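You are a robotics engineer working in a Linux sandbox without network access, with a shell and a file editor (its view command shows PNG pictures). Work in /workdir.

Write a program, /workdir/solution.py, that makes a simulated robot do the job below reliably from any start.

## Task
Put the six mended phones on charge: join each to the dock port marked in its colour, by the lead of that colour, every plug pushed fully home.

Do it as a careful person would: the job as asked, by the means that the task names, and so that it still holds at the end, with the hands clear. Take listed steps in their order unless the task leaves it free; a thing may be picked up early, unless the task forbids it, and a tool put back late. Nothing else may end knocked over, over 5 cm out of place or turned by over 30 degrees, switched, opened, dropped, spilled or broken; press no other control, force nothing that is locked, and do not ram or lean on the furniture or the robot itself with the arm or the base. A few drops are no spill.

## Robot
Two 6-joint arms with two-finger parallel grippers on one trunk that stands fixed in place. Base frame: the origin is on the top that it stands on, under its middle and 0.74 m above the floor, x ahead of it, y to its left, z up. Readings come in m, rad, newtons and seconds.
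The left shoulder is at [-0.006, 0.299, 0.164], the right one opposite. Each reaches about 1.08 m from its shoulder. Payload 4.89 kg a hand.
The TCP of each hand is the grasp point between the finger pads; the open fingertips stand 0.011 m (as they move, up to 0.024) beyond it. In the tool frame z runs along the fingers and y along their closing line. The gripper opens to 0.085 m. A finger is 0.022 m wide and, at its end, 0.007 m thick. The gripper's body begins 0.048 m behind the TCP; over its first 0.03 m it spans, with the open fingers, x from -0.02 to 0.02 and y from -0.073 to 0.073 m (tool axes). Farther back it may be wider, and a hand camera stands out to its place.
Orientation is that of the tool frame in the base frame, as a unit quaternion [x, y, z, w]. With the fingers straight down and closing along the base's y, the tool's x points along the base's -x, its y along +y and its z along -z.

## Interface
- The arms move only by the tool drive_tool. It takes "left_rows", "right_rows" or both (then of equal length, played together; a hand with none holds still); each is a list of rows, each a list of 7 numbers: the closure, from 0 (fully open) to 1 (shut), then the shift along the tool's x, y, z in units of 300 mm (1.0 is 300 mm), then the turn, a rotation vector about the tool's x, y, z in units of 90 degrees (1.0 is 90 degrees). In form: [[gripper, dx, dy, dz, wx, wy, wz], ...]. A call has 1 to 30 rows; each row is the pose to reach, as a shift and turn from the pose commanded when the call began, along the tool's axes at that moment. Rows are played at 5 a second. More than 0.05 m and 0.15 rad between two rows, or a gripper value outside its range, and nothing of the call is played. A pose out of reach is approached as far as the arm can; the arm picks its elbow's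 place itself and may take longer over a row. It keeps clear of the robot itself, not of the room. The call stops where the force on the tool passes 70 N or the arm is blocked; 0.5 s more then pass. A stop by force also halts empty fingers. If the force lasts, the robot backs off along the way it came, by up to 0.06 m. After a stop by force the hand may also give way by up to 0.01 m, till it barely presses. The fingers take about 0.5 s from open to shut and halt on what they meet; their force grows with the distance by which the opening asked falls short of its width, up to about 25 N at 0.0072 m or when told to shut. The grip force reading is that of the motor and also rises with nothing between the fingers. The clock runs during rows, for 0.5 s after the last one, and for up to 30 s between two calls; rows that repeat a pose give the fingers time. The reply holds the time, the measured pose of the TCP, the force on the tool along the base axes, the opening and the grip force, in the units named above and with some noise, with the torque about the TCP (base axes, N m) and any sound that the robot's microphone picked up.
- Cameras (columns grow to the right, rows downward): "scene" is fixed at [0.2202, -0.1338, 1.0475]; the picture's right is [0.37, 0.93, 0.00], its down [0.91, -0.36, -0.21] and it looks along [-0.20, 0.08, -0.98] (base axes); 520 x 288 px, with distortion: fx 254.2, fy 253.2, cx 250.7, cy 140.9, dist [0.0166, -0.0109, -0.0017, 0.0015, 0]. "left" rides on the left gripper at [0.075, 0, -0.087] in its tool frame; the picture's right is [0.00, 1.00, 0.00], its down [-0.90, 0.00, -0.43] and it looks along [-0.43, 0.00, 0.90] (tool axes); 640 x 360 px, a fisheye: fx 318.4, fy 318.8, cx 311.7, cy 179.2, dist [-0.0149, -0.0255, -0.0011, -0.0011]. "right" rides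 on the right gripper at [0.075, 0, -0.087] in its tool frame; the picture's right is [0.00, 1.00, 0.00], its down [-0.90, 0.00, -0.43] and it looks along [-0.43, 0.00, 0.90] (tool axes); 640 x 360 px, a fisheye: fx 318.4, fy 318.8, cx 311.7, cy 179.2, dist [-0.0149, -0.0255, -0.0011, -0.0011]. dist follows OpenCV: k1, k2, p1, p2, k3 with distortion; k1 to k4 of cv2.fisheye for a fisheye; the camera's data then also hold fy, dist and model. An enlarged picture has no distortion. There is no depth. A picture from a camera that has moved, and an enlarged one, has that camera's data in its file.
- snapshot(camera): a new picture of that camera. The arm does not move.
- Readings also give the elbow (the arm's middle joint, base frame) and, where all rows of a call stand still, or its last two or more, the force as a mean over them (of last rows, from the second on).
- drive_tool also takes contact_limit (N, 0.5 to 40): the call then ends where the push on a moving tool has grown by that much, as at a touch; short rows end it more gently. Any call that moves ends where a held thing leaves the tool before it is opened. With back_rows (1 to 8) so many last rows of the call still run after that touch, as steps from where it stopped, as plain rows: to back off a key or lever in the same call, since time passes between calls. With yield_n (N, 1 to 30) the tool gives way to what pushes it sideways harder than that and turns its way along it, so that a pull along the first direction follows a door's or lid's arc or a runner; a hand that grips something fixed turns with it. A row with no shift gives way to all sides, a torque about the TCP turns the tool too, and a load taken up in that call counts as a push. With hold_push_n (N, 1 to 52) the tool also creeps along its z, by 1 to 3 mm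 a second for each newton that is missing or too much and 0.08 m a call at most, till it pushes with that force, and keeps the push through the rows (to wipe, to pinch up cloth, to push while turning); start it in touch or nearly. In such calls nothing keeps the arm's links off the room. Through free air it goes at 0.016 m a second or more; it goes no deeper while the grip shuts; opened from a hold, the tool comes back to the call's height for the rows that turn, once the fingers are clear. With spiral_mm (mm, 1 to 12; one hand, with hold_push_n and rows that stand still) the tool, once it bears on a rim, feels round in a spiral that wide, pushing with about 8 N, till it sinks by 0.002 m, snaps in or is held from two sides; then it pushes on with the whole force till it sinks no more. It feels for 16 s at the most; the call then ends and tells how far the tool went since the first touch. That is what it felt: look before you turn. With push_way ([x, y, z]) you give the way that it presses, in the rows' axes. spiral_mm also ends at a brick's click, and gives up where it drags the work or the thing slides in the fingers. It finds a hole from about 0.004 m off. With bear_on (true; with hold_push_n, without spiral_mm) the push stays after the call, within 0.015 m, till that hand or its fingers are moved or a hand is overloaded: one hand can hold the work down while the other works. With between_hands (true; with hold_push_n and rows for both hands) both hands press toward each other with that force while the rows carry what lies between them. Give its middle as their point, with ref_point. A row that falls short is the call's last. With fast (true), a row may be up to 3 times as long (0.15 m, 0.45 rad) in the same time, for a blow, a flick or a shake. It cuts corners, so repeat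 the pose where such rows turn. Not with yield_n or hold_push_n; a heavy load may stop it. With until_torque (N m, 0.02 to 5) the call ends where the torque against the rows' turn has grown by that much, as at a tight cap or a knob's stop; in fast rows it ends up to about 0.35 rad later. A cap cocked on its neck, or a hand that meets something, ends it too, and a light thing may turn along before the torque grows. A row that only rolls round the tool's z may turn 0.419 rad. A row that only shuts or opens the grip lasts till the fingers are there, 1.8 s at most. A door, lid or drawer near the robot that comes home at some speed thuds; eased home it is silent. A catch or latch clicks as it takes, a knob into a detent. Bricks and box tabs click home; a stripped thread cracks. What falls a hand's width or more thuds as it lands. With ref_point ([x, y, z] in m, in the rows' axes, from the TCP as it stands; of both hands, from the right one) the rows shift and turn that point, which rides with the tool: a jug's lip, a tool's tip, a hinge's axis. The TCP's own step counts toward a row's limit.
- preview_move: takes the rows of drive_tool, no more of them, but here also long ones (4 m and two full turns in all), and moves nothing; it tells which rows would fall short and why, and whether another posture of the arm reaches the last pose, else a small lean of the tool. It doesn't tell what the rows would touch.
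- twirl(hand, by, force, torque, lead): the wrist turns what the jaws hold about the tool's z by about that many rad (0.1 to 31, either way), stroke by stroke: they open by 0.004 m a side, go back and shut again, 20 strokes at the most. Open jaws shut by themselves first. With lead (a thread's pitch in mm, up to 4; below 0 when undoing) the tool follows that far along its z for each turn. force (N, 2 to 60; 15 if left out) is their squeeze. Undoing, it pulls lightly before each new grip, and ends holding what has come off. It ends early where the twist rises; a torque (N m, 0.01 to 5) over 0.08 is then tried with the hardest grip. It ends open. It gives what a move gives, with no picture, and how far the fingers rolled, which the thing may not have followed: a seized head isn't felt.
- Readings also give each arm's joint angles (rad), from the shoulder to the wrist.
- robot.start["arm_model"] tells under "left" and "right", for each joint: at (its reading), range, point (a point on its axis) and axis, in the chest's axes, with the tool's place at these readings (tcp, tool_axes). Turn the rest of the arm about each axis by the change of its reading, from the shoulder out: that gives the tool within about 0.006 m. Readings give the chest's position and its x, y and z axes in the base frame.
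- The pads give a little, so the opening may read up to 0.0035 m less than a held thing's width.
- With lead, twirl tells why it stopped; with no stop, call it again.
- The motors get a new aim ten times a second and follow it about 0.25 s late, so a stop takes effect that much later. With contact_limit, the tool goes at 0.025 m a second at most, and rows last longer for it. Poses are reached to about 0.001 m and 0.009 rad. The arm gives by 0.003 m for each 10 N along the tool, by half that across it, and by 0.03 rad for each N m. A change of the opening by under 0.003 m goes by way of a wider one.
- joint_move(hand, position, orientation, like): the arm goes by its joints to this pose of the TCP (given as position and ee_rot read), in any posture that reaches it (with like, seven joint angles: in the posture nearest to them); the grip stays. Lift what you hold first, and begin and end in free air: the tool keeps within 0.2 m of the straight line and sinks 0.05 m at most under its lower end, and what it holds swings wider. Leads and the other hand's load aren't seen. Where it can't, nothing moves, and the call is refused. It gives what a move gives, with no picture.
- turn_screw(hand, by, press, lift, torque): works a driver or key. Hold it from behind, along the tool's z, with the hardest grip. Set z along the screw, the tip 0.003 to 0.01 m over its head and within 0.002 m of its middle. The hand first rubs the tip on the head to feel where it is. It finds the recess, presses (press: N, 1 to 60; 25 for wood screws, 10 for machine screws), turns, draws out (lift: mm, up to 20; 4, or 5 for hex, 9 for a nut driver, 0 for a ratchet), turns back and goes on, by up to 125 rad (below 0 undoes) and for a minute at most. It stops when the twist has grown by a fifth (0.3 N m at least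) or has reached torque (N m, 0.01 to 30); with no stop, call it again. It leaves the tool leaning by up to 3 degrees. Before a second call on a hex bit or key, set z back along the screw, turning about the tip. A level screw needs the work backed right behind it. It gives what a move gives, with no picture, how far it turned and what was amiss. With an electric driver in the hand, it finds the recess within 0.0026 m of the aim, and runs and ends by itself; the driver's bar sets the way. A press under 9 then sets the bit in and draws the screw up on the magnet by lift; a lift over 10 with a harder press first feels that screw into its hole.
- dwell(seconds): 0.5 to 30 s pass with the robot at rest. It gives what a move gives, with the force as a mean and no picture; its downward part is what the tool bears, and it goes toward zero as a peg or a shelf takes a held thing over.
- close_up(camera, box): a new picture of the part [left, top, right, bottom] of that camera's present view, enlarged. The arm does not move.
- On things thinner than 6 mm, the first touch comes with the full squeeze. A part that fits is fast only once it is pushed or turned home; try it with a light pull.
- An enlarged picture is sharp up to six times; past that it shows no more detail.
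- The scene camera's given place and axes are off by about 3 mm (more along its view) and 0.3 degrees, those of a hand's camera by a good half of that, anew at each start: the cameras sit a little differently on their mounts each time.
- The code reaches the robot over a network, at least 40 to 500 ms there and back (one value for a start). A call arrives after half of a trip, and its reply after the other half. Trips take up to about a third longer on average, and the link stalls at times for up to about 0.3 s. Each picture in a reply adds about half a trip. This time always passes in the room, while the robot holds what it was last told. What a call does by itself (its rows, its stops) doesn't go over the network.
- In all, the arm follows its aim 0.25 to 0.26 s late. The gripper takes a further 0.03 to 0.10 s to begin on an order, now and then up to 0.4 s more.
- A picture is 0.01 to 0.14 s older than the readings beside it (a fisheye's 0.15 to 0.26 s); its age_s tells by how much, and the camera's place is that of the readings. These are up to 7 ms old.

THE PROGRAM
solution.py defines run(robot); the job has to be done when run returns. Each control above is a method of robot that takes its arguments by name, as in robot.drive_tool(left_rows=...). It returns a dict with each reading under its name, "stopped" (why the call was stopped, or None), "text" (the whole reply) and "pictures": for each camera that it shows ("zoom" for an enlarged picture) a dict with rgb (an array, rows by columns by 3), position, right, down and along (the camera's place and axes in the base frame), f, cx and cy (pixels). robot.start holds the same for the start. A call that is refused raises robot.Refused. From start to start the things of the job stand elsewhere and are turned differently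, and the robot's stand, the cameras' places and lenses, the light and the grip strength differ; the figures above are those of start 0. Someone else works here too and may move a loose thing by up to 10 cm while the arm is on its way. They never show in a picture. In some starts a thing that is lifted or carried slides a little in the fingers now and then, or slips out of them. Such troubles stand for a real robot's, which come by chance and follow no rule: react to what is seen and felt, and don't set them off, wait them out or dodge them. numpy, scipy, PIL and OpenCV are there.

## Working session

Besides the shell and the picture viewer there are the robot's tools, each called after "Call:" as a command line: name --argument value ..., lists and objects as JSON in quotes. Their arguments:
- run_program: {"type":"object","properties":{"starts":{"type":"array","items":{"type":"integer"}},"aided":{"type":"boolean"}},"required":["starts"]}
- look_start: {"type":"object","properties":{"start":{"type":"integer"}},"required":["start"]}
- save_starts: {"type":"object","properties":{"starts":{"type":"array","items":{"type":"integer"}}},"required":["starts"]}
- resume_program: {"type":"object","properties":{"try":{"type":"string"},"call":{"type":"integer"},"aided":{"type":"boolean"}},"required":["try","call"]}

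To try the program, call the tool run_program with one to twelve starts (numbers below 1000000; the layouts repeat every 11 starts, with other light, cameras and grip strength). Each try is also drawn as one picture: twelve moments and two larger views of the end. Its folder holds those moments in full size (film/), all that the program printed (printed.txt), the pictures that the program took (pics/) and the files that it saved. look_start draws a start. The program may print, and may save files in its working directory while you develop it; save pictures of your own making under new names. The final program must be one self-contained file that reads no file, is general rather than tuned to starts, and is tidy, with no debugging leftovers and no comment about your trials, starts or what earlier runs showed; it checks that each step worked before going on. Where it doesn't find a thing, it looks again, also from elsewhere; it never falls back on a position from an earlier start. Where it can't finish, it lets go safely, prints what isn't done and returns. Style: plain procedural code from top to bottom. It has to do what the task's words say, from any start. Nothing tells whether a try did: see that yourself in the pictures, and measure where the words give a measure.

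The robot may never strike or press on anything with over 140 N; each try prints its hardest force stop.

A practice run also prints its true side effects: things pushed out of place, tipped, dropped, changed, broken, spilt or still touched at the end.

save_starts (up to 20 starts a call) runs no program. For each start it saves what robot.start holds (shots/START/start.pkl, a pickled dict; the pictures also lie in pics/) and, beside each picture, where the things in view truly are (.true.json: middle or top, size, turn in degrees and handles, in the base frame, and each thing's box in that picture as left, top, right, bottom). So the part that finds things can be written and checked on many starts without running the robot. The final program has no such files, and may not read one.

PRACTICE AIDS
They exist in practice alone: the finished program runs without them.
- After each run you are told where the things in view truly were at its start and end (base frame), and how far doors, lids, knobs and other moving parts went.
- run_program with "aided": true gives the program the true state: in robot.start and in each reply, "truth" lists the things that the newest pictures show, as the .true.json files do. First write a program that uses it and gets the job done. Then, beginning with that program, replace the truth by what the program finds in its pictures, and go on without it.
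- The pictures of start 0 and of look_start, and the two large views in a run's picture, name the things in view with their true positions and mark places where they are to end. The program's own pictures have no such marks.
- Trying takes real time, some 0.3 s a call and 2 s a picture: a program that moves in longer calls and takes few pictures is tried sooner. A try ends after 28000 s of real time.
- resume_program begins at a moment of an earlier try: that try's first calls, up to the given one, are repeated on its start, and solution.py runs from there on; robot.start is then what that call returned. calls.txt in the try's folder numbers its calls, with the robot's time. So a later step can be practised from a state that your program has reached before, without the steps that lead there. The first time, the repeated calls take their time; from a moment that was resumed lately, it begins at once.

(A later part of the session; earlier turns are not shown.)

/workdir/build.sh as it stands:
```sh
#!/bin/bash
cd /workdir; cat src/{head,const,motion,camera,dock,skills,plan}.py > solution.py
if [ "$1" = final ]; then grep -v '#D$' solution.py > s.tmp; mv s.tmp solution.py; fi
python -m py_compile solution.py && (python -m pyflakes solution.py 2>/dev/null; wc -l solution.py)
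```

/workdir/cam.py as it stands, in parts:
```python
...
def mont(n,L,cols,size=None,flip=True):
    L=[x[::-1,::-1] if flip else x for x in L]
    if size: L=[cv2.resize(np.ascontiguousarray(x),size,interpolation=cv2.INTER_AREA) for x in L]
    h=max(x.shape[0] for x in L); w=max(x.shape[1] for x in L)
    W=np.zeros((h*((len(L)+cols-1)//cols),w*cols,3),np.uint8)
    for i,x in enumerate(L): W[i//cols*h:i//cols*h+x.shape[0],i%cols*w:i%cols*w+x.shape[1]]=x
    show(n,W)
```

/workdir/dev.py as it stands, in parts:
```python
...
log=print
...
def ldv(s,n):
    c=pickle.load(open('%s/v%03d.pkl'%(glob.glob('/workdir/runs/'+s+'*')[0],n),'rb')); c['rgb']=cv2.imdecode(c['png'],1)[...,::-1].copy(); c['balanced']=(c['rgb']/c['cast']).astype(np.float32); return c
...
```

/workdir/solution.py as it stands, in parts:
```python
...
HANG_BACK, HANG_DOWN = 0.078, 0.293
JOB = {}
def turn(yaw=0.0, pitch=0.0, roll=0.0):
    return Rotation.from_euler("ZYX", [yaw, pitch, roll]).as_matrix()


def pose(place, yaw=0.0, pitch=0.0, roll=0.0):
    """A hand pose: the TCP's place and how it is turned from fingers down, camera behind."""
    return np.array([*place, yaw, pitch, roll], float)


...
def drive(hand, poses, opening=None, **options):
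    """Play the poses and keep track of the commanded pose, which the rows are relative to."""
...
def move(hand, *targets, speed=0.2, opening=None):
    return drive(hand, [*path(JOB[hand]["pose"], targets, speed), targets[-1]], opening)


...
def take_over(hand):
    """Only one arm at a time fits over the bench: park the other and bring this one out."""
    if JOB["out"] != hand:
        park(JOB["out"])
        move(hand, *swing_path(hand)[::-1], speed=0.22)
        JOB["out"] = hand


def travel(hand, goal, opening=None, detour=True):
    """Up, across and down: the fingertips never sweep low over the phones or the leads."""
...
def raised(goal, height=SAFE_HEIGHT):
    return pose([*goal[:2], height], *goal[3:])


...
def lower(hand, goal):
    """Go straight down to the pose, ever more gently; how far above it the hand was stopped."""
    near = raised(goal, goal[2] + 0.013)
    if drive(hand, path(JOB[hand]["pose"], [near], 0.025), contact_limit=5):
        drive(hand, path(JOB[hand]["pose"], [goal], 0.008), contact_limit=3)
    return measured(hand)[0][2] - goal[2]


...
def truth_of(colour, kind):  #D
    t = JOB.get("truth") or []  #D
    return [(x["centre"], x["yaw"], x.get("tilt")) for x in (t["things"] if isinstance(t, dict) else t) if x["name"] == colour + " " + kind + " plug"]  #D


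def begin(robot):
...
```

```bash
cd /workdir; grep -v "^    " runs/016_start0/log.txt | grep -v "^  rim\|^  ports" | cut -c1-230 | awk '/^  lead/{n++; if(n>6) next} {print}'
```

```text
  mount left [  1.3928   1.637   -4.6568   0.249   -2.4389   8.7462 218.8319 -71.3548  29.1125] 1.6764520525498319
  lead red [('large', [160.0, 11.0], -12, 0, np.float64(0.78), np.float64(0.0)), ('small', [171.0, 56.0], -11, 0, np.float64(0.78), np.float64(0.0))] [0.0032 0.0805]
  lead yellow [('large', [133.0, 232.0], -19, 0, np.float64(0.74), np.float64(0.0)), ('small', [149.0, 275.0], -19, 0, np.float64(0.73), np.float64(0.0))] [0.2233 0.3166]
  lead green [('large', [188.0, -161.0], 29, 0, np.float64(0.79), np.float64(0.0)), ('small', [166.0, -121.0], 29, 0, np.float64(0.77), np.float64(0.0))] [-0.2046 -0.1128]
  lead blue [('large', [144.0, 136.0], -10, 0, np.float64(0.76), np.float64(0.0)), ('small', [153.0, 181.0], -10, 0, np.float64(0.77), np.float64(0.0))] [0.1282 0.2056]
  lead purple [('large', [142.0, -78.0], 8, 0, np.float64(0.76), np.float64(0.0)), ('small', [136.0, -33.0], 9, 0, np.float64(0.78), np.float64(0.0))] [-0.0984 -0.0268]
  lead white [('large', [113.0, -253.0], 25, 0, np.float64(0.95), np.float64(0.0)), ('small', [94.0, -210.0], 26, 0, np.float64(0.98), np.float64(0.75))] [-0.3023 -0.2026]
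blocked {'red': {'yellow', 'blue'}, 'yellow': {'blue'}, 'green': {'red'}, 'blue': {'green', 'purple'}, 'purple': {'green', 'white'}, 'white': {'green', 'purple'}} [(3.9, 'left', 'blue', 'large', 'aside'), (4.5, 'right', 'blue', 'l
STEP ('left', 'blue', 'large', 'aside') lost [] t 33.6
  look blue large [144.9 135.9   4.5] -9.7 0.0 0.87 (np.float64(0.0), np.float64(0.025800000000000003), 0.0) [([0.146, 0.135, 0.005], -99.0, 90)]
  short 0.4
DONE ('left', 'blue', 'large', 'aside')
blocked {'red': {'yellow'}, 'yellow': set(), 'green': {'red'}, 'blue': {'green', 'purple'}, 'purple': {'green', 'white'}, 'white': {'green', 'purple'}} [(0.6, 'right', 'yellow', 'large', 'port'), (2.1, 'right', 'yellow', 'small', 
STEP ('right', 'yellow', 'large', 'port') lost [] t 83.7
  mount right [ -3.1615   1.77     0.8484   1.3588   5.9732  -1.7661 220.2643  15.7779  30.6092] 0.2863209742742848
  port yellow large [220.7731 191.8978  30.4355  -0.6793] 0.32 yellow [0.   0.93 0.   0.   0.   0.15]
  look yellow large [135.3 230.3   4.5] -19.3 0.0 0.86 (np.float64(0.0), np.float64(0.025800000000000003), 0.0) [([0.134, 0.231, 0.005], -109.0, 90)]
  short 0.4
  grip [ 18.0436   0.     -20.4   ] -> [ 18.4703  -0.3675 -21.8153] 2.7 0.73 [([0.164, 0.191, 0.03], -90.0, 91)]
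  touch 1.4 [ 1.4133  0.322  -0.5492]
  pushed True 10.9 [10.9133  0.222   0.0508]
DONE ('right', 'yellow', 'large', 'port')
blocked {'red': set(), 'green': {'red'}, 'blue': {'green', 'purple'}, 'purple': {'green', 'white'}, 'white': {'green', 'purple'}} [(0.0, 'right', 'red', 'large', 'port'), (0.6, 'left', 'red', 'large', 'port'), (1.5, 'right', 'red'
STEP ('right', 'red', 'large', 'port') lost [] t 175.4
  port red large [220.4566 103.8296  30.9257  -2.1282] 0.26 red [0.92 0.   0.   0.   0.   0.15]
  look red large [163.1   9.5   4.5] -11.1 0.0 0.86 (np.float64(0.0), np.float64(0.025800000000000003), 0.0) [([0.162, 0.01, 0.005], -101.0, 90)]
  short 0.5
  grip [ 18.0074   0.     -20.5   ] -> [ 18.8249  -0.245  -22.5126] 2.6 0.77 [([0.161, 0.104, 0.031], -90.0, 89)]
  touch 1.5 [1.4842 0.0138 0.0512]
  pushed True 11.8 [11.7842  0.7138 -0.9488]
DONE ('right', 'red', 'large', 'port')
blocked {'green': set(), 'blue': {'green', 'purple'}, 'purple': {'green', 'white'}, 'white': {'green', 'purple'}} [(0.0, 'right', 'green', 'large', 'port'), (0.6, 'left', 'green', 'large', 'port'), (1.5, 'right', 'green', 'small',
STEP ('right', 'green', 'large', 'port') lost [] t 234.2
  port green large [220.5385  15.6792  30.5415  -1.6233] 0.39 green [0.   0.   0.96 0.   0.   0.15]
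  look green large [ 189.7 -161.5    4.5] 29.4 0.0 0.87 (np.float64(0.0), np.float64(0.025800000000000003), 0.0) [([0.189, -0.161, 0.005], -61.0, 90)]
  short 0.8
  grip [ 17.0085   0.     -20.8   ] -> [ 19.0083  -0.119  -23.3896] 2.4 0.7 [([0.162, 0.016, 0.031], -90.0, 90)]
  touch 1.9 [ 1.924   0.0905 -0.6223]
  pushed True 11.9 [11.924   0.1905 -1.1223]
DONE ('right', 'green', 'large', 'port')
blocked {'blue': {'purple'}, 'purple': {'white'}, 'white': {'purple'}} [(4.3, 'right', 'purple', 'large', 'aside'), (5.8, 'right', 'purple', 'small', 'aside'), (7.6, 'left', 'blue', 'large', 'port'), (7.6, 'left', 'purple', 'large
STEP ('right', 'purple', 'large', 'aside') lost [] t 291.5
  look purple large [145.4 -79.2   4.5] 9.3 0.0 0.87 (np.float64(0.0), np.float64(0.025800000000000003), 0.0) []
  short 0.2
DONE ('right', 'purple', 'large', 'aside')
blocked {'blue': set(), 'purple': {'white'}, 'white': set()} [(0.6, 'left', 'blue', 'large', 'port'), (0.6, 'left', 'white', 'large', 'port'), (2.1, 'left', 'white', 'small', 'port'), (12.8, 'right', 'yellow', 'small', 'port')]
STEP ('left', 'blue', 'large', 'port') lost [] t 342.0
  port blue large [ 218.6336 -159.0777   29.3725    9.8954] 1.16 blue [0.   0.   0.   0.97 0.   0.15]
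  look blue large [341.3 386.2   4.5] 5.6 0.0 0.85 (np.float64(0.0), np.float64(0.025800000000000003), 0.0) [([0.343, 0.385, 0.005], -84.0, 86)]
  short 0.6
  grip [ 16.6475   0.     -20.6   ] -> [ 17.0706   1.029  -22.3035] 3.1 0.78 [([0.163, -0.158, 0.03], -90.0, 86)]
  touch 3.3 [ 3.3019  0.4902 -0.1312]
  pushed True 10.2 [10.2019  0.5902 -0.1312]
DONE ('left', 'blue', 'large', 'port')
blocked {'purple': {'white'}, 'white': set()} [(0.0, 'left', 'white', 'large', 'port'), (1.5, 'left', 'white', 'small', 'port'), (4.7, 'left', 'white', 'large', 'aside'), (6.2, 'left', 'white', 'small', 'aside')]
STEP ('left', 'white', 'large', 'port') lost ['yellow'] t 420.0
  port white large [218.4853 -71.1553  29.5555   8.708 ] 0.56 white [0.   0.07 0.   0.   0.   0.15]
  look white large [ 113.7 -252.7    4.5] -154.7 0.0 0.79 (np.float64(0.0), np.float64(0.025800000000000003), 0.0) [([0.115, -0.253, 0.005], -65.0, 90)]
  look white large [ 114.4 -252.8    4.5] 25.4 0.0 0.97 (np.float64(0.0), np.float64(0.025800000000000003), 0.0) [([0.115, -0.253, 0.005], -65.0, 90)]
  look white large [ 112.8 -252.7    4.5] 24.3 0.0 0.91 (np.float64(0.0), np.float64(0.025800000000000003), 0.0) [([0.115, -0.253, 0.005], -65.0, 90)]
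  short -0.4
  grip [ 17.856   0.    -19.6  ] -> [ 18.9057   1.1725 -20.6799] -0.4 0.69 [([0.164, -0.072, 0.029], -89.0, 90)]
  touch 0.7 [ 0.6715  0.5129 -0.0672]
  pushed True 11.3 [11.2715  0.8129  1.9328]
DONE ('left', 'white', 'large', 'port')
blocked {'purple': set()} [(12.9, 'left', 'green', 'small', 'port'), (13.5, 'right', 'green', 'small', 'port'), (14.6, 'left', 'blue', 'small', 'port'), (15.2, 'right', 'blue', 'small', 'port')]
STEP ('left', 'green', 'small', 'port') lost ['yellow', 'white'] t 494.5
  port green small [218.1208  61.1132  68.8575   4.3464] 0.74 green [0.   0.   1.   0.   0.   0.15]
  look green small [190.8  75.5   3.5] 6.7 0.0 0.88 (np.float64(0.21250000000000038), np.float64(0.0218), 0.0) [([0.191, 0.074, 0.004], -83.0, 90)]
  short 0.3
  grip [ 15.2453   0.     -21.3   ] -> [ 15.4812   0.9625 -22.0033] 1.6 0.82 [([0.134, 0.061, 0.069], -89.0, 90)]
  touch 1.6 [1.5566 0.8185 0.0732]
  pushed True 8.3 [ 8.2566 -1.7815 -0.1268]
DONE ('left', 'green', 'small', 'port')
blocked {'purple': set()} [(14.6, 'left', 'blue', 'small', 'port'), (15.2, 'right', 'blue', 'small', 'port'), (15.2, 'right', 'red', 'small', 'port'), (34.1, 'right', 'purple', 'small', 'port')]
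STEP ('left', 'blue', 'small', 'port') lost ['yellow', 'white'] t 544.9
  port blue small [218.0301 -26.971   68.6726   3.1856] 1.07 blue [0.   0.   0.   1.   0.   0.15]
  look blue small [170.4 -40.5   3.5] 35.0 0.0 0.85 (np.float64(0.1700000000000003), np.float64(0.0186), 0.0016) [([0.171, -0.041, 0.004], -55.0, 90)]
  short 3.2
  grip [ 15.2951   0.     -24.2   ] -> [ 15.4336   0.8925 -23.3467] -6.1 0.78 [([0.132, -0.027, 0.069], -90.0, 97)]
  touch 2.6 [ 2.6064  0.1292 -0.7617]
  pushed True 8.1 [ 8.1064  0.7292 -0.6617]
DONE ('left', 'blue', 'small', 'port')
blocked {'purple': set()} [(15.2, 'right', 'red', 'small', 'port'), (34.1, 'right', 'purple', 'small', 'port'), (600.6, 'right', 'purple', 'large', 'port')]
STEP ('right', 'red', 'small', 'port') lost ['yellow', 'white'] t 588.7
  port red small [220.268  235.7161  70.4939  -2.7049] 1.39 red [1.   0.02 0.   0.   0.   0.15]
  look red small [177.  229.4   3.5] 26.0 0.0 0.87 (np.float64(0.00500000000000001), np.float64(0.019799999999999998), 0.001) [([0.175, 0.229, 0.004], -65.0, 86)]
  short 0.4
  grip [ 15.9373   0.     -21.4   ] -> [ 16.9508  -0.4725 -22.9562] 4.7 0.81 [([0.133, 0.235, 0.072], -90.0, 87)]
  touch 2.2 [ 2.2075 -0.3111 -0.3845]
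  pushed True 9.3 [ 9.3075 -0.3111 -2.2845]
DONE ('right', 'red', 'small', 'port')
blocked {'purple': set()} [(12.8, 'right', 'yellow', 'small', 'port'), (13.4, 'left', 'yellow', 'small', 'port'), (33.5, 'right', 'purple', 'small', 'port'), (600.0, 'right', 'purple', 'large', 'port')]
STEP ('right', 'yellow', 'small', 'port') lost ['white'] t 651.0
  port yellow small [220.1513 147.5964  70.508   -2.0676] 1.47 yellow [0.   0.99 0.   0.   0.   0.15]
  look yellow small [199.6 182.6   3.5] -37.8 0.0 0.7 (np.float64(1.1850000000000023), np.float64(0.0186), -0.0016) [([0.197, 0.183, 0.004], -128.0, 90)]
  short 23.2
FAILED ('right', 'yellow', 'small', 'port')
blocked {'purple': set()} [(13.5, 'left', 'yellow', 'small', 'port'), (15.4, 'right', 'yellow', 'small', 'port'), (33.5, 'right', 'purple', 'small', 'port'), (600.0, 'right', 'purple', 'large', 'port')]
STEP ('left', 'yellow', 'small', 'port') lost ['white'] t 680.2
  port yellow small [218.0848 148.829   68.9608   0.6812] 0.34 yellow [0.   1.   0.   0.   0.   0.15]
  look yellow small [196.7 183.4   3.5] -38.0 0.0 0.66 (np.float64(1.2700000000000025), np.float64(0.0186), -0.0016) [([0.197, 0.183, 0.004], -128.0, 90)]
  short 13.6
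FAILED ('left', 'yellow', 'small', 'port')
blocked {'purple': set()} [(34.1, 'right', 'purple', 'small', 'port'), (600.6, 'right', 'purple', 'large', 'port')]
STEP None lost ['yellow', 'white'] t 723.4
blocked {'purple': set()} [(32.3, 'right', 'purple', 'small', 'port'), (600.8, 'right', 'purple', 'large', 'port')]
STEP None lost ['yellow', 'white'] t 735.6
```

View /workdir/runs/016_start0/film.png

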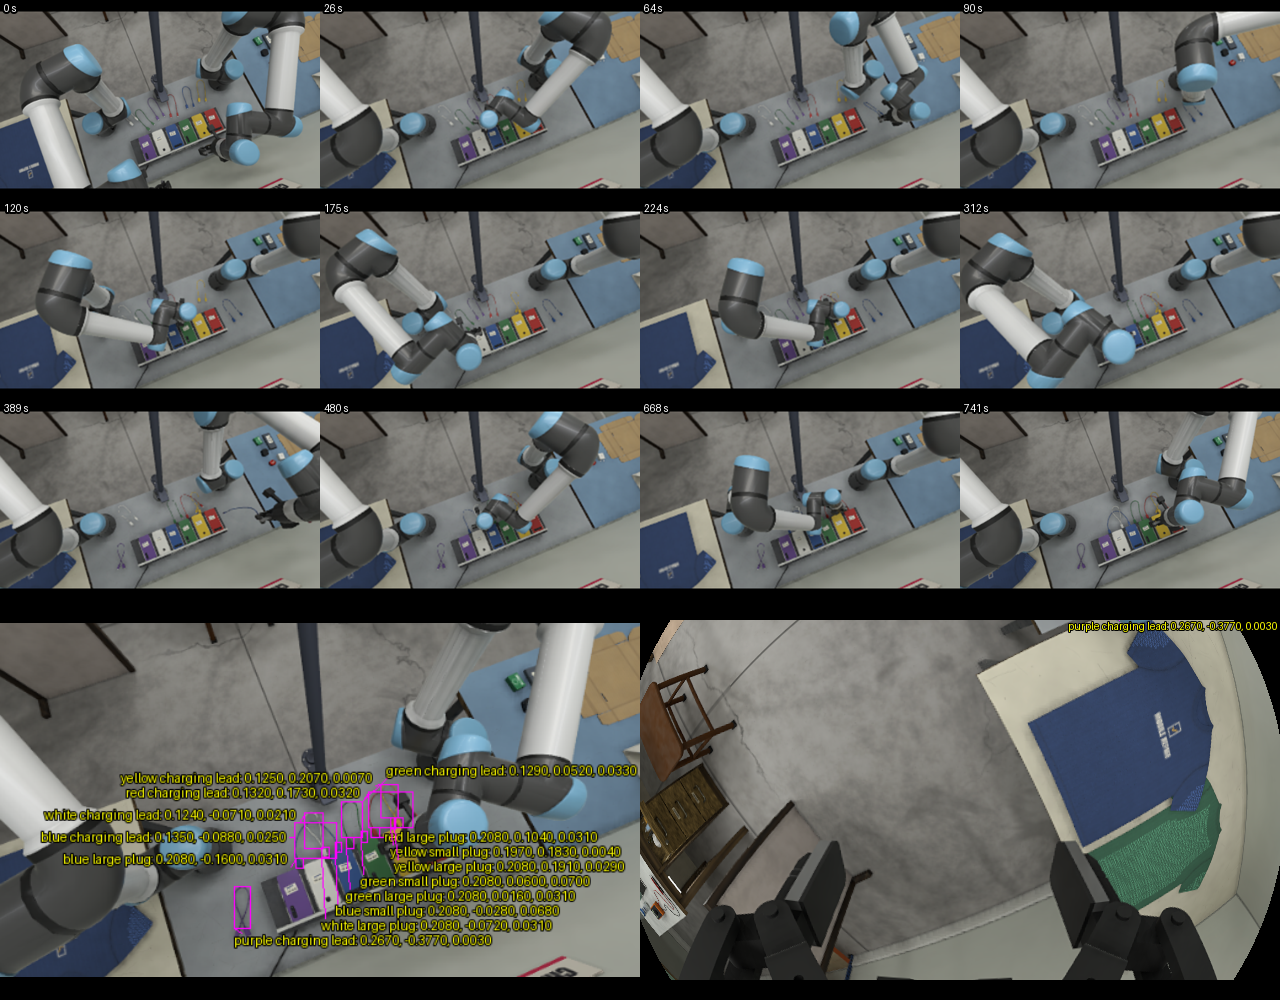

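```bash
cd /workdir; cat > sv.py <<'E'
from dev import *
import sys
# usage: sv.py run cols size n n n...
run,cols,size=sys.argv[1],int(sys.argv[2]),int(sys.argv[3]); L=[]
for n in sys.argv[4:]:
    r=run
    if ':' in n: r,n=n.split(':')
    v=ldv(r,int(n)); im=cv2.resize(np.ascontiguousarray(v['rgb'][::-1,::-1]),(size*v['rgb'].shape[1]//v['rgb'].shape[0],size),interpolation=cv2.INTER_AREA)
    cv2.putText(im,n,(4,16),0,0.55,(255,255,0),2); L.append(im)
mont('a',L,cols,None,False)
E
cat > lg.sh <<'E'
#!/bin/bash
# brief log with view numbers
awk '/^    view/{v=$2; next} /^    /{next} /^  rim|^  ports|^blocked/{next} /^  lead/{if(!L) next} {print "["v"] "$0}' L=$2 /workdir/runs/$1*/log.txt | sed 's/np.float64(\([0-9.]\{1,6\}\)[0-9]*)/\1/g' | cut -c1-${3:-190}
E
chmod +x lg.sh; ./lg.sh 016_start0 | grep STEP; ./lg.sh 016_start3 | cut -c1-170; python sv.py 016_start0 3 520 $(./lg.sh 016_start0 | grep STEP | sed -n 8p | sed 's/\[\([0-9]*\)\].*/\1/' | awk '{print $1-2,$1-1,$1}')
```

```text
[9] STEP ('left', 'blue', 'large', 'aside') lost [] t 33.6
[13] STEP ('right', 'yellow', 'large', 'port') lost [] t 83.7
[26] STEP ('right', 'red', 'large', 'port') lost [] t 175.4
[33] STEP ('right', 'green', 'large', 'port') lost [] t 234.2
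[40] STEP ('right', 'purple', 'large', 'aside') lost [] t 291.5
[44] STEP ('left', 'blue', 'large', 'port') lost [] t 342.0
[51] STEP ('left', 'white', 'large', 'port') lost ['yellow'] t 420.0
[60] STEP ('left', 'green', 'small', 'port') lost ['yellow', 'white'] t 494.5
[67] STEP ('left', 'blue', 'small', 'port') lost ['yellow', 'white'] t 544.9
[74] STEP ('right', 'red', 'small', 'port') lost ['yellow', 'white'] t 588.7
[81] STEP ('right', 'yellow', 'small', 'port') lost ['white'] t 651.0
[87] STEP ('left', 'yellow', 'small', 'port') lost ['white'] t 680.2
[93] STEP None lost ['yellow', 'white'] t 723.4
[98] STEP None lost ['yellow', 'white'] t 735.6
[6]   mount left [ -1.7462   0.2211   1.3426   1.4567  -1.746   -6.2225 219.3293 -71.5738  29.4871] 0.9417834588593786
[9] STEP ('left', 'blue', 'large', 'aside') lost [] t 36.4
[10]   look blue large [160.3 147.5   4.5] 21.3 0.0 0.87 (0.0, 0.0258, 0.0) [([0.161, 0.147, 0.005], -69.0, 90)]
[10]   short 0.8
[10] DONE ('left', 'blue', 'large', 'aside')
[13] STEP ('right', 'yellow', 'large', 'port') lost [] t 89.5
[19]   mount right [ -1.9966  -1.1983   2.5845   3.3723  -1.7804   2.9711 219.119   15.4089  30.3964] 0.3549364747132332
[21]   port yellow large [219.3369 191.4547  30.1689   5.5845] 0.32 yellow [0.   0.94 0.   0.   0.   0.15]
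[22]   look yellow large [166.5 256.    4.5] 25.5 0.0 0.85 (0.0, 0.0258, 0.0) [([0.167, 0.257, 0.005], -65.0, 90)]
[22]   short 0.4
[23]   grip [ 17.8534   0.     -20.4   ] -> [ 19.1734  -1.0955 -21.3986] 0.1 0.7 [([0.163, 0.192, 0.03], -90.0, 90)]
[23]   touch 2.7 [ 2.6844 -0.0074 -0.7291]
[23]   pushed True 10.3 [10.2844 -0.2074 -0.6291]
[23] DONE ('right', 'yellow', 'large', 'port')
[26] STEP ('right', 'red', 'large', 'port') lost [] t 186.7
[28]   port red large [219.2382 103.3281  30.2027   5.4948] 0.23 red [0.91 0.   0.   0.   0.   0.15]
[29]   look red large [143.   12.9   4.5] -20.7 0.0 0.85 (0.0, 0.0258, 0.0) [([0.144, 0.014, 0.005], -111.0, 90)]
[29]   short -0.6
[30]   grip [ 17.6227   0.     -19.4   ] -> [ 17.5044  -0.5285 -20.2701] -2.1 0.76 [([0.161, 0.102, 0.029], -90.0, 93)]
[30]   touch 3.2 [ 3.1583  0.2754 -0.7613]
[30]   pushed True 11.9 [11.8583  0.2754 -0.5613]
[30] DONE ('right', 'red', 'large', 'port')
[33] STEP ('left', 'green', 'large', 'port') lost [] t 248.9
[35]   port green large [219.1391  16.4687  29.5854   3.6277] 1.39 green [0.   0.   0.96 0.   0.   0.15]
[36]   look green large [ 123.5 -181.7    4.5] -3.2 0.0 0.86 (0.0, 0.0258, 0.0) [([0.124, -0.182, 0.005], -94.0, 90)]
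[36]   short 0.2
[37]   grip [ 17.4311   0.     -20.2   ] -> [ 18.7888   0.21   -21.951 ] 1.1 0.76 [([0.164, 0.017, 0.03], -89.0, 91)]
[37]   touch 4.1 [ 4.0835 -0.0158 -0.6562]
[37]   pushed True 10.9 [10.8835 -0.0158 -0.4562]
[37] DONE ('left', 'green', 'large', 'port')
[40] STEP ('right', 'purple', 'large', 'aside') lost ['yellow'] t 324.4
[41]   look purple large [107.4 -92.    4.5] -1.3 0.0 0.86 (0.0, 0.0258, 0.0) []
[41]   short -0.6
[41] DONE ('right', 'purple', 'large', 'aside')
[44] STEP ('left', 'blue', 'large', 'port') lost [] t 397.0
[46]   port blue large [ 219.594  -159.6801   29.4874    4.4054] 1.03 blue [0.   0.   0.   0.96 0.   0.15]
[47]   look blue large [341.  385.    4.5] 6.7 0.0 0.84 (0.0, 0.0258, 0.0) [([0.342, 0.385, 0.005], -84.0, 86)]
[47]   short -0.3
[48]   grip [ 17.0932   0.     -19.7   ] -> [ 17.541    0.245  -21.7217] 2.6 0.77 [([0.164, -0.159, 0.031], -90.0, 88)]
[48]   touch 2.3 [ 2.3152  0.5643 -0.4888]
[48]   pushed True 10.6 [10.6152  0.1643 -0.0888]
[48] DONE ('left', 'blue', 'large', 'port')
[51] STEP ('left', 'white', 'large', 'port') lost ['yellow'] t 481.3
[53]   port white large [219.4126 -71.6626  29.8956   3.7392] 1.12 white [0.01 0.05 0.   0.   0.   0.15]
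[54]   look white large [ 195.1 -267.2    4.5] 15.8 0.0 0.98 (0.0, 0.0258, 0.0) [([0.196, -0.267, 0.005], -74.0, 90)]
[54]   short 0.4
[55]   grip [ 17.2057   0.     -20.4   ] -> [ 17.621    0.4935 -18.3845] -10.7 0.71 [([0.164, -0.072, 0.03], -89.0, 91)]
[55] FAILED ('left', 'white', 'large', 'port')
[58] STEP ('right', 'white', 'large', 'port') lost [] t 539.5
[60]   port white large [219.6058 -72.5402  30.2084   5.2951] 1.01 white [0.01 0.05 0.   0.   0.   0.15]
[61]   look white large [160.9 -71.6   4.5] 6.2 0.0 0.94 (1.4850, 0.0194, 0.0) [([0.16, -0.072, 0.008], -84.0, 77)]
[61]   short 6.7
[61] FAILED ('right', 'white', 'large', 'port')
[64] STEP ('right', 'white', 'large', 'port') lost ['yellow'] t 589.1
[66]   port white large [219.4008 -72.5784  30.1133   6.2299] 0.45 white [0.01 0.05 0.   0.   0.   0.15]
[67]   look white large [161.1 -71.9   4.5] 6.6 0.0 0.99 (1.3775, 0.0194, 0.0) [([0.161, -0.071, 0.006], -83.0, 82)]
[67]   short 6.7
[67] FAILED ('right', 'white', 'large', 'port')
[70] STEP ('left', 'white', 'large', 'port') lost [] t 622.4
[72]   port white large [219.3023 -71.6931  29.7167   3.6603] 0.77 white [0.01 0.05 0.   0.   0.   0.15]
[73]   look white large [161.  -71.4   4.5] 7.5 0.0 0.98 (1.2700, 0.0194, 0.0) [([0.162, -0.072, 0.006], -82.0, 82)]
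[73]   short 6.7
[73] FAILED ('left', 'white', 'large', 'port')
[76] STEP ('left', 'white', 'large', 'port') lost ['yellow'] t 673.4
[78]   port white large [219.6411 -71.6211  29.335    4.5505] 1.31 white [0.01 0.05 0.   0.   0.   0.15]
[79]   look white large [161.2 -71.5   4.5] 9.0 0.0 0.98 (1.1800, 0.0194, 0.0) [([0.162, -0.072, 0.006], -81.0, 83)]
[79]   short 6.6
[79] FAILED ('left', 'white', 'large', 'port')
[82] STEP ('right', 'white', 'large', 'port') lost [] t 706.8
[84]   port white large [219.1637 -72.594   30.4861   4.1714] 0.21 white [0.01 0.05 0.   0.   0.   0.15]
[85]   look white large [161.5 -73.    4.5] 8.5 0.0 0.99 (1.1150, 0.0194, 0.0) [([0.162, -0.072, 0.006], -81.0, 83)]
[85]   short 6.6
[85] FAILED ('right', 'white', 'large', 'port')
[88] STEP ('right', 'white', 'large', 'port') lost ['yellow'] t 756.3
[90]   port white large [219.4987 -72.6805  30.0508   6.9065] 0.8 white [0.01 0.05 0.   0.   0.   0.15]
[91]   look white large [161.4 -72.7   4.5] 8.7 0.0 0.99 (1.0475, 0.0194, 0.0) [([0.162, -0.072, 0.006], -81.0, 83)]
[91]   short 6.5
[91] FAILED ('right', 'white', 'large', 'port')
```

View /workdir/v/a.png

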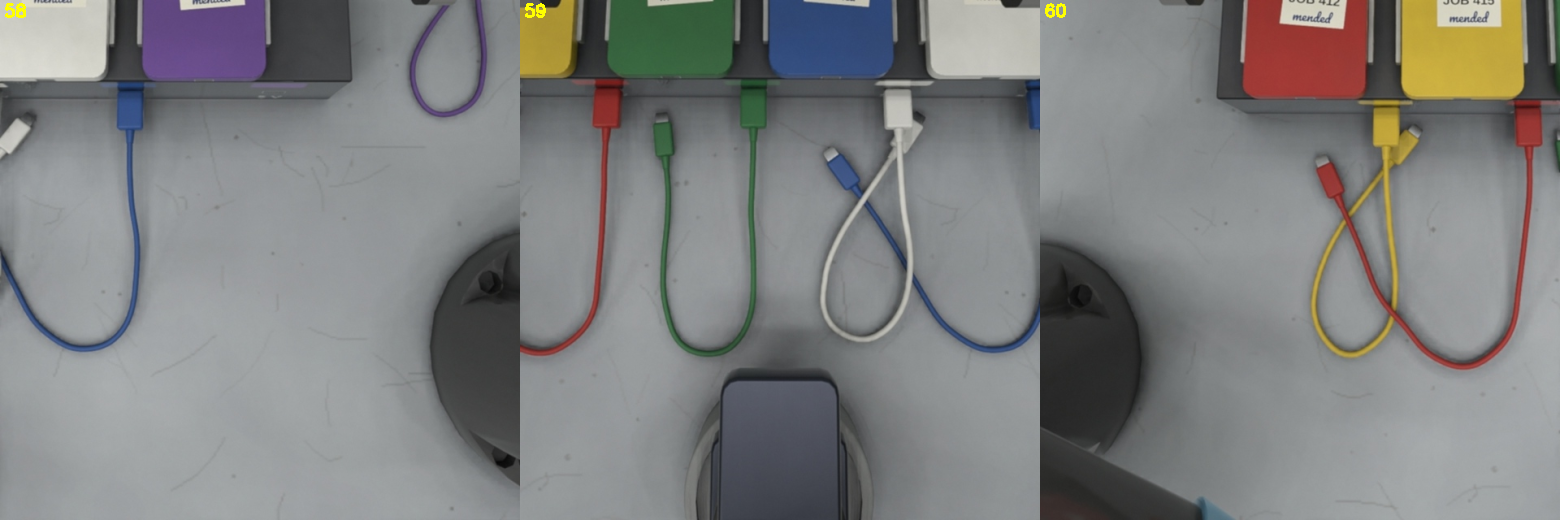

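```bash
cd /workdir; awk '/ real /{for(i=1;i<=NF;i++) if($i=="real") s+=$(i+1); n++} END{print n,s}' runs/016_start0/log.txt; grep -c preview runs/016_start0/log.txt; sed -n '/STEP (.right., .red., .large/,/STEP (.right., .green/p' runs/016_start0/log.txt | grep "real" | sed 's/  */ /g' | cut -c1-200; python sv.py 016_start0 4 400 54 55 56 57 016_start3:55 016_start3:54 016_start3:61 7
```

```text
245 797.4
130
 r [0.1899 0.1447 0.117 ] [ 0. -15. -24.] err [1.5 1.5 0.7] F [0.2, 0.1, -0.5] w 0.0499 t 180.2 real 2.3 
 r [0.1901 0.0631 0.117 ] [ 0. -15. 24.] err [-0.9 -0.6 1.5] F [0.7, -0.4, -0.6] w 0.0499 t 183.4 real 2.2 
 r [0.1563 0.0101 0.118 ] [-11. 0. 0.] err [ 0.7 -0.1 -1.7] F [-1.0, -0.2, 0.3] w 0.0258 t 186.7 real 2.0 
 r [0.1575 0.0106 0.118 ] [-11. 0. 0.] err [-0.2 0.4 0.2] F [-0.3, 0.5, -0.1] w 0.0258 t 188.4 real 1.0 
 r [0.1575 0.0106 0.0375] [-11. 0. 0.] err [-0.4 0.2 -0.1] F [-0.1, 0.8, 0.4] w 0.0258 t 192.8 real 3.6 
 r [0.1575 0.0106 0.0245] [-11. 0. 0.] err [-0.6 -0.3 0.5] F [0.6, 1.0, -0.5] w 0.0258 t 195.6 real 2.3 
 r [0.1575 0.0106 0.0245] [-11. 0. 0.] err [-0.6 -0.3 0.5] F [0.5, -0.7, 0.1] w 0.0159 t 196.8 real 2.0 
 r [0.1575 0.0106 0.0445] [-11. 0. 0.] err [0. 1.4 0.7] F [0.3, 0.6, 0.2] w 0.0159 t 198.5 real 4.0 
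 r [0.2576 0.2361 0.328 ] [0. 0. 0.] err [ 2. -0.9 -1.6] F [0.6, 0.1, 0.0] w 0.0159 t 204.3 real 14.2 
 r [0.153 0.1036 0.118 ] [0. 0. 0.] err [-1.6 1. 1.1] F [-0.7, -0.6, -0.5] w 0.0159 t 211.9 real 13.5 
 r [0.1567 0.1036 0.0514] [0. 0. 0.] err [-0.8 -0.2 0.1] F [0.0, -0.3, -0.5] w 0.0159 t 214.3 real 6.0 
 r [0.1866 0.104 0.0525] [ 0. -3. 0.] err [-0. 0. 0.2] F [-0.2, 0.4, 0.7] w 0.0159 t 216.6 real 6.2 
 r [0.2026 0.104 0.0525] [ 0. -3. 0.] err [-9.5 -0. 0.1] F [-1.7, -0.1, 0.1] w 0.0159 t 218.8 real 5.0 stopped in row 9 (right hand): the force on the tool changed by as much as was asked; the command
 r [0.1931 0.104 0.0526] [ 0. -3. 0.] err [10.3 0.7 -1. ] F [-1.6, -0.6, -0.2] w 0.0159 t 223.8 real 11.2 stopped in row 3 (right hand): it sank and bears again, or is held from two sides; the command
 r [0.2034 0.1047 0.0516] [-0. 1. -0.] err [0. 0. 0.] F [-0.4, -0.8, 1.0] w 0.0260 t 225.0 real 2.4 
 r [0.1994 0.1047 0.128 ] [-0. 1. -0.] err [-0.9 -0.4 0.2] F [0.2, -0.4, -0.9] w 0.0260 t 227.3 real 2.3 
 r [0.2 0.1955 0.3 ] [ 0. 15. 0.] err [ 0.9 -0.7 -0.8] F [-0.5, -0.6, 0.7] w 0.0850 t 229.6 real 2.2 
 r [0.2 0. 0.3] [ 0. 15. 0.] err [ 0.6 -0.2 1.1] F [-0.4, -0.3, -0.3] w 0.0850 t 231.9 real 2.0 
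 r [ 0.2135 -0.1739 0.3 ] [ 0. 15. 0.] err [-0.2 0.8 0.2] F [-0.4, -0.1, -0.5] w 0.0850 t 234.2 real 2.0 
```

View /workdir/v/a.png

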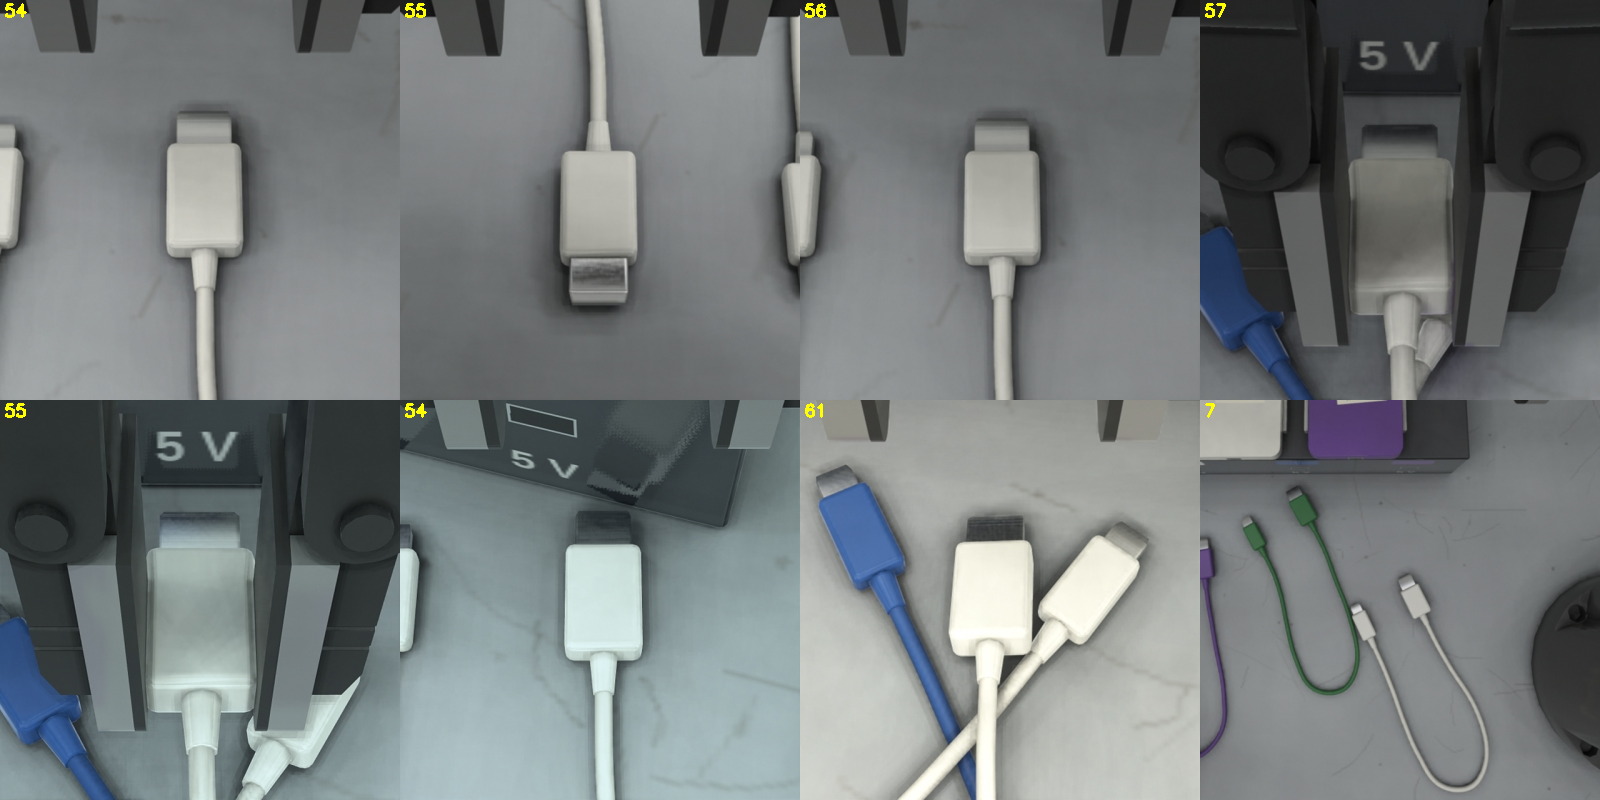

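```bash
cd /workdir; cat > exp1.py <<'E'


def run(robot):
    begin(robot)
    JOB.update(yaw=0.0, inward=np.array([1.,0,0]), across=np.array([0,1.,0]), face=np.array([0.22,0,0]), ends={"left":.3,"right":-.3})
    JOB["truth"] = robot.start["truth"]
    c, yaw, _ = truth_of("blue", "large")[0]
    yaw = np.radians((yaw + 180) % 180 - 90)
    hand = "right"
    take_over(hand)
    p = np.array(c) - turn(yaw)[:, 0] * 0.0062
    g = pose([p[0], p[1], 0.0247], yaw)
    travel(hand, raised(g), 0.026); lower(hand, g); drive(hand, [g] * 3, 0)
    Y = 0.192
    sets = {
     146: [(-0.075, [(0.14, -0.037, 0.15, 0), (0.153, 0, 0.118, 0)]),
           (-0.09, [(0.14, -0.045, 0.15, 0), (0.153, 0, 0.118, 0)]),
           (-0.05, [(0.16, 0.0, 0.2, 0.7), (0.15, 0.01, 0.1, 0.7), (0.155, 0, 0.055, 0.4)]),
           (-0.05, [(0.17, 0.07, 0.18, 0), (0.16, 0.07, 0.06, 0)]),
           (-0.06, [(0.19, 0.05, 0.2, 1.2), (0.15, 0.05, 0.08, 1.0), (0.15, 0.02, 0.055, 0.5)]),
           (0.032, [(0.14, 0.016, 0.15, 0), (0.153, 0, 0.118, 0)])],
     161: [(-0.06, [(0.2, 0, 0.2, 0), (0.2, 0, 0.118, 0), (0.185, 0, 0.1, 0)]),
           (-0.06, [(0.16, 0.0, 0.2, -0.7), (0.15, 0.01, 0.1, -0.7), (0.155, 0, 0.055, -0.4)]),
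           (-0.06, [(0.14, 0.04, 0.2, 0.6), (0.12, 0.05, 0.06, 0.6)]),
           (-0.075, [(0.16, 0.0, 0.2, 0.7), (0.15, 0.01, 0.1, 0.7), (0.155, 0, 0.055, 0.4)]),
           (-0.075, [(0.18, 0.04, 0.2, 0.8), (0.175, 0.04, 0.06, 0.8)]),
           (0.02, [(0.14, 0.01, 0.15, 0), (0.153, 0, 0.118, 0)])]}
    for d, way in sets[round(c[0] * 1000)]:
        now = JOB[hand]["pose"]
        hover = np.array([0.18 + HANG_BACK, Y + d])
        move(hand, pose([min(now[0], 0.185), now[1], now[2]], now[3]), pose([0.185, now[1], 0.2]), pose([*hover, 0.35]), pose([*hover, 0.328]), speed=0.13)
        robot.dwell(seconds=1.5)
        if d in (-0.075,) and way[0][3] == 0:
            t = robot.close_up(camera="scene", box=[180, 100, 400, 240]); JOB["truth"] = t["truth"]; log("hang", JOB[hand]["pose"], truth_of("blue", "small"))
        move(hand, pose([*hover, 0.288]), *[pose([x, Y + y, z], a) for x, y, z, a in way], pose([0.157, Y, 0.051]), pose([0.192, Y, 0.051]), speed=0.07)
        t = robot.snapshot(camera=hand); JOB["truth"] = t["truth"]
        cv2.imwrite("e%d.png" % JOB.setdefault("n", 0), t["pictures"][hand]["rgb"][::-1, ::-1, ::-1]); JOB["n"] += 1
        log("RESULT", d, way, truth_of("blue", "small"), [x.get("corners") for x in (t["truth"]["things"] if isinstance(t["truth"], dict) else t["truth"]) if x["name"] == "blue charging lead"])
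E
./build.sh; cat exp1.py >> solution.py
```

```text
1007 solution.py
```

Call:
run_program --starts '[0,3]' --aided true

```text
start 0: the program ran to its end; ended at 121 s after 41 calls; force stops 0; side effects: cd blue lead large is still touched; picture: runs/017_start0/film.png
truly, at the start (base frame, m): red charging lead middle [0.084, 0.049, 0.002]; red small plug middle [0.171, 0.055, 0.004], turned -101.0 degrees; red large plug middle [0.162, 0.01, 0.005], turned -101.0 degrees; yellow charging lead middle [0.062, 0.281, 0.002]; yellow small plug middle [0.15, 0.274, 0.004], turned -109.0 degrees; yellow large plug middle [0.134, 0.231, 0.005], turned -109.0 degrees; green charging lead middle [0.1, -0.173, 0.002]; green small plug middle [0.166, -0.121, 0.004], turned -61.0 degrees; green large plug middle [0.189, -0.161, 0.005], turned -61.0 degrees; blue charging lead middle [0.067, 0.172, 0.002]; blue small plug middle [0.154, 0.18, 0.004], turned -99.0 degrees; blue large plug middle [0.146, 0.135, 0.005], turned -99.0 degrees; white charging lead middle [0.029, -0.268, 0.002]; white small plug middle [0.095, -0.211, 0.004], turned -65.0 degrees; white large plug middle [0.115, -0.253, 0.005], turned -65.0 degrees; purple charging lead middle [0.057, -0.07, 0.002]
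truly, at the end (base frame, m): red charging lead middle [0.084, 0.049, 0.002]; red small plug middle [0.171, 0.055, 0.004], turned -101.0 degrees; red large plug middle [0.162, 0.01, 0.005], turned -101.0 degrees; yellow charging lead middle [0.062, 0.281, 0.002]; yellow small plug middle [0.15, 0.274, 0.004], turned -109.0 degrees; yellow large plug middle [0.134, 0.231, 0.005], turned -109.0 degrees; green charging lead middle [0.1, -0.173, 0.002]; green small plug middle [0.166, -0.121, 0.004], turned -61.0 degrees; green large plug middle [0.189, -0.161, 0.005], turned -61.0 degrees; blue charging lead middle [0.107, 0.203, 0.011]; blue small plug middle [0.179, 0.231, 0.006], turned -89.0 degrees; blue large plug middle [0.198, 0.192, 0.031], turned -90.0 degrees; white charging lead middle [0.029, -0.268, 0.002]; white small plug middle [0.095, -0.211, 0.004], turned -65.0 degrees; white large plug middle [0.115, -0.253, 0.005], turned -65.0 degrees; purple charging lead middle [0.057, -0.07, 0.002]

start 3: the program ran to its end; ended at 124 s after 39 calls; force stops 0; side effects: cd blue lead large is still touched; picture: runs/017_start3/film.png
truly, at the start (base frame, m): red charging lead middle [0.071, 0.064, 0.002]; red small plug middle [0.158, 0.055, 0.004], turned -108.0 degrees; red large plug middle [0.144, 0.014, 0.005], turned -111.0 degrees; yellow charging lead middle [0.081, 0.241, 0.002]; yellow small plug middle [0.147, 0.298, 0.004], turned -65.0 degrees; yellow large plug middle [0.167, 0.257, 0.005], turned -65.0 degrees; green charging lead middle [0.041, -0.153, 0.002]; green small plug middle [0.127, -0.136, 0.004], turned -94.0 degrees; green large plug middle [0.124, -0.182, 0.005], turned -94.0 degrees; blue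 charging lead middle [0.079, 0.148, 0.002]; blue small plug middle [0.159, 0.195, 0.004], turned -70.0 degrees; blue large plug middle [0.161, 0.147, 0.005], turned -69.0 degrees; white charging lead middle [0.108, -0.268, 0.002]; white small plug middle [0.183, -0.223, 0.004], turned -74.0 degrees; white large plug middle [0.196, -0.267, 0.005], turned -74.0 degrees; purple charging lead middle [0.024, -0.067, 0.002]
truly, at the end (base frame, m): red charging lead middle [0.071, 0.064, 0.002]; red small plug middle [0.158, 0.055, 0.004], turned -108.0 degrees; red large plug middle [0.144, 0.014, 0.005], turned -111.0 degrees; yellow charging lead middle [0.08, 0.243, 0.002]; yellow small plug middle [0.147, 0.298, 0.004], turned -65.0 degrees; yellow large plug middle [0.167, 0.257, 0.005], turned -65.0 degrees; green charging lead middle [0.041, -0.153, 0.002]; green small plug middle [0.127, -0.136, 0.004], turned -94.0 degrees; green large plug middle [0.124, -0.182, 0.005], turned -94.0 degrees; blue charging lead middle [0.107, 0.203, 0.011]; blue small plug middle [0.18, 0.226, 0.004], turned -95.0 degrees; blue large plug middle [0.199, 0.191, 0.032], turned -90.0 degrees; white charging lead middle [0.108, -0.268, 0.002]; white small plug middle [0.183, -0.223, 0.004], turned -74.0 degrees; white large plug middle [0.196, -0.267, 0.005], turned -74.0 degrees; purple charging lead middle [0.024, -0.067, 0.002]
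```

```bash
cd /workdir; grep -h "RESULT\|hang" runs/017*/log.txt; python - <<'E'
from dev import *
L=[cv2.resize(cv2.imread(f)[...,::-1],(533,300)) for f in sorted(glob.glob('runs/017*/e*.png'))]
mont('a',L,3,None,False)
E
```

```text
hang [0.258 0.117 0.328 0.    0.    0.   ] [([0.19, 0.123, 0.053], 65.0, 4)]
RESULT -0.075 [(0.14, -0.037, 0.15, 0), (0.153, 0, 0.118, 0)] [([0.171, 0.153, 0.004], -144.0, 90)] [[[0.064, 0.209, 0.003], [0.162, 0.166, 0.004], [0.178, 0.193, 0.031], [0.076, 0.235, 0.002]]]
RESULT -0.09 [(0.14, -0.045, 0.15, 0), (0.153, 0, 0.118, 0)] [([0.169, 0.142, 0.004], -146.0, 90)] [[[0.066, 0.206, 0.003], [0.161, 0.155, 0.004], [0.179, 0.191, 0.031], [0.08, 0.231, 0.002]]]
RESULT -0.05 [(0.16, 0.0, 0.2, 0.7), (0.15, 0.01, 0.1, 0.7), (0.155, 0, 0.055, 0.4)] [([0.182, 0.174, 0.004], -130.0, 90)] [[[0.064, 0.197, 0.003], [0.181, 0.191, 0.032], [0.181, 0.191, 0.032], [0.068, 0.226, 0.002]]]
RESULT -0.05 [(0.17, 0.07, 0.18, 0), (0.16, 0.07, 0.06, 0)] [([0.182, 0.2, 0.005], -116.0, 81)] [[[0.062, 0.224, 0.004], [0.061, 0.191, 0.002], [0.18, 0.19, 0.029], [0.167, 0.207, 0.008]]]
RESULT -0.06 [(0.19, 0.05, 0.2, 1.2), (0.15, 0.05, 0.08, 1.0), (0.15, 0.02, 0.055, 0.5)] [([0.177, 0.168, 0.004], -136.0, 90)] [[[0.063, 0.208, 0.002], [0.166, 0.18, 0.004], [0.181, 0.194, 0.031], [0.079, 0.237, 0.002]]]
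RESULT 0.032 [(0.14, 0.016, 0.15, 0), (0.153, 0, 0.118, 0)] [([0.179, 0.231, 0.006], -89.0, 79)] [[[0.056, 0.211, 0.003], [0.062, 0.178, 0.003], [0.18, 0.192, 0.031], [0.163, 0.231, 0.009]]]
RESULT -0.06 [(0.2, 0, 0.2, 0), (0.2, 0, 0.118, 0), (0.185, 0, 0.1, 0)] [([0.182, 0.17, 0.004], -128.0, 90)] [[[0.064, 0.192, 0.006], [0.169, 0.18, 0.004], [0.179, 0.191, 0.032], [0.067, 0.224, 0.005]]]
RESULT -0.06 [(0.16, 0.0, 0.2, -0.7), (0.15, 0.01, 0.1, -0.7), (0.155, 0, 0.055, -0.4)] [([0.177, 0.173, 0.004], -143.0, 88)] [[[0.066, 0.222, 0.003], [0.168, 0.186, 0.005], [0.18, 0.192, 0.032], [0.085, 0.249, 0.004]]]
RESULT -0.06 [(0.14, 0.04, 0.2, 0.6), (0.12, 0.05, 0.06, 0.6)] [([0.18, 0.175, 0.004], -115.0, 90)] [[[0.057, 0.192, 0.002], [0.063, 0.164, 0.003], [0.179, 0.192, 0.03], [0.179, 0.192, 0.03]]]
RESULT -0.075 [(0.16, 0.0, 0.2, 0.7), (0.15, 0.01, 0.1, 0.7), (0.155, 0, 0.055, 0.4)] [([0.176, 0.157, 0.004], -126.0, 90)] [[[0.062, 0.199, 0.002], [0.06, 0.17, 0.003], [0.163, 0.167, 0.004], [0.179, 0.191, 0.03]]]
RESULT -0.075 [(0.18, 0.04, 0.2, 0.8), (0.175, 0.04, 0.06, 0.8)] [([0.177, 0.152, 0.004], -129.0, 90)] [[[0.063, 0.173, 0.003], [0.164, 0.162, 0.004], [0.179, 0.191, 0.03], [0.063, 0.202, 0.002]]]
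RESULT 0.02 [(0.14, 0.01, 0.15, 0), (0.153, 0, 0.118, 0)] [([0.18, 0.226, 0.004], -95.0, 88)] [[[0.056, 0.213, 0.006], [0.061, 0.18, 0.006], [0.18, 0.191, 0.032], [0.164, 0.227, 0.005]]]
```

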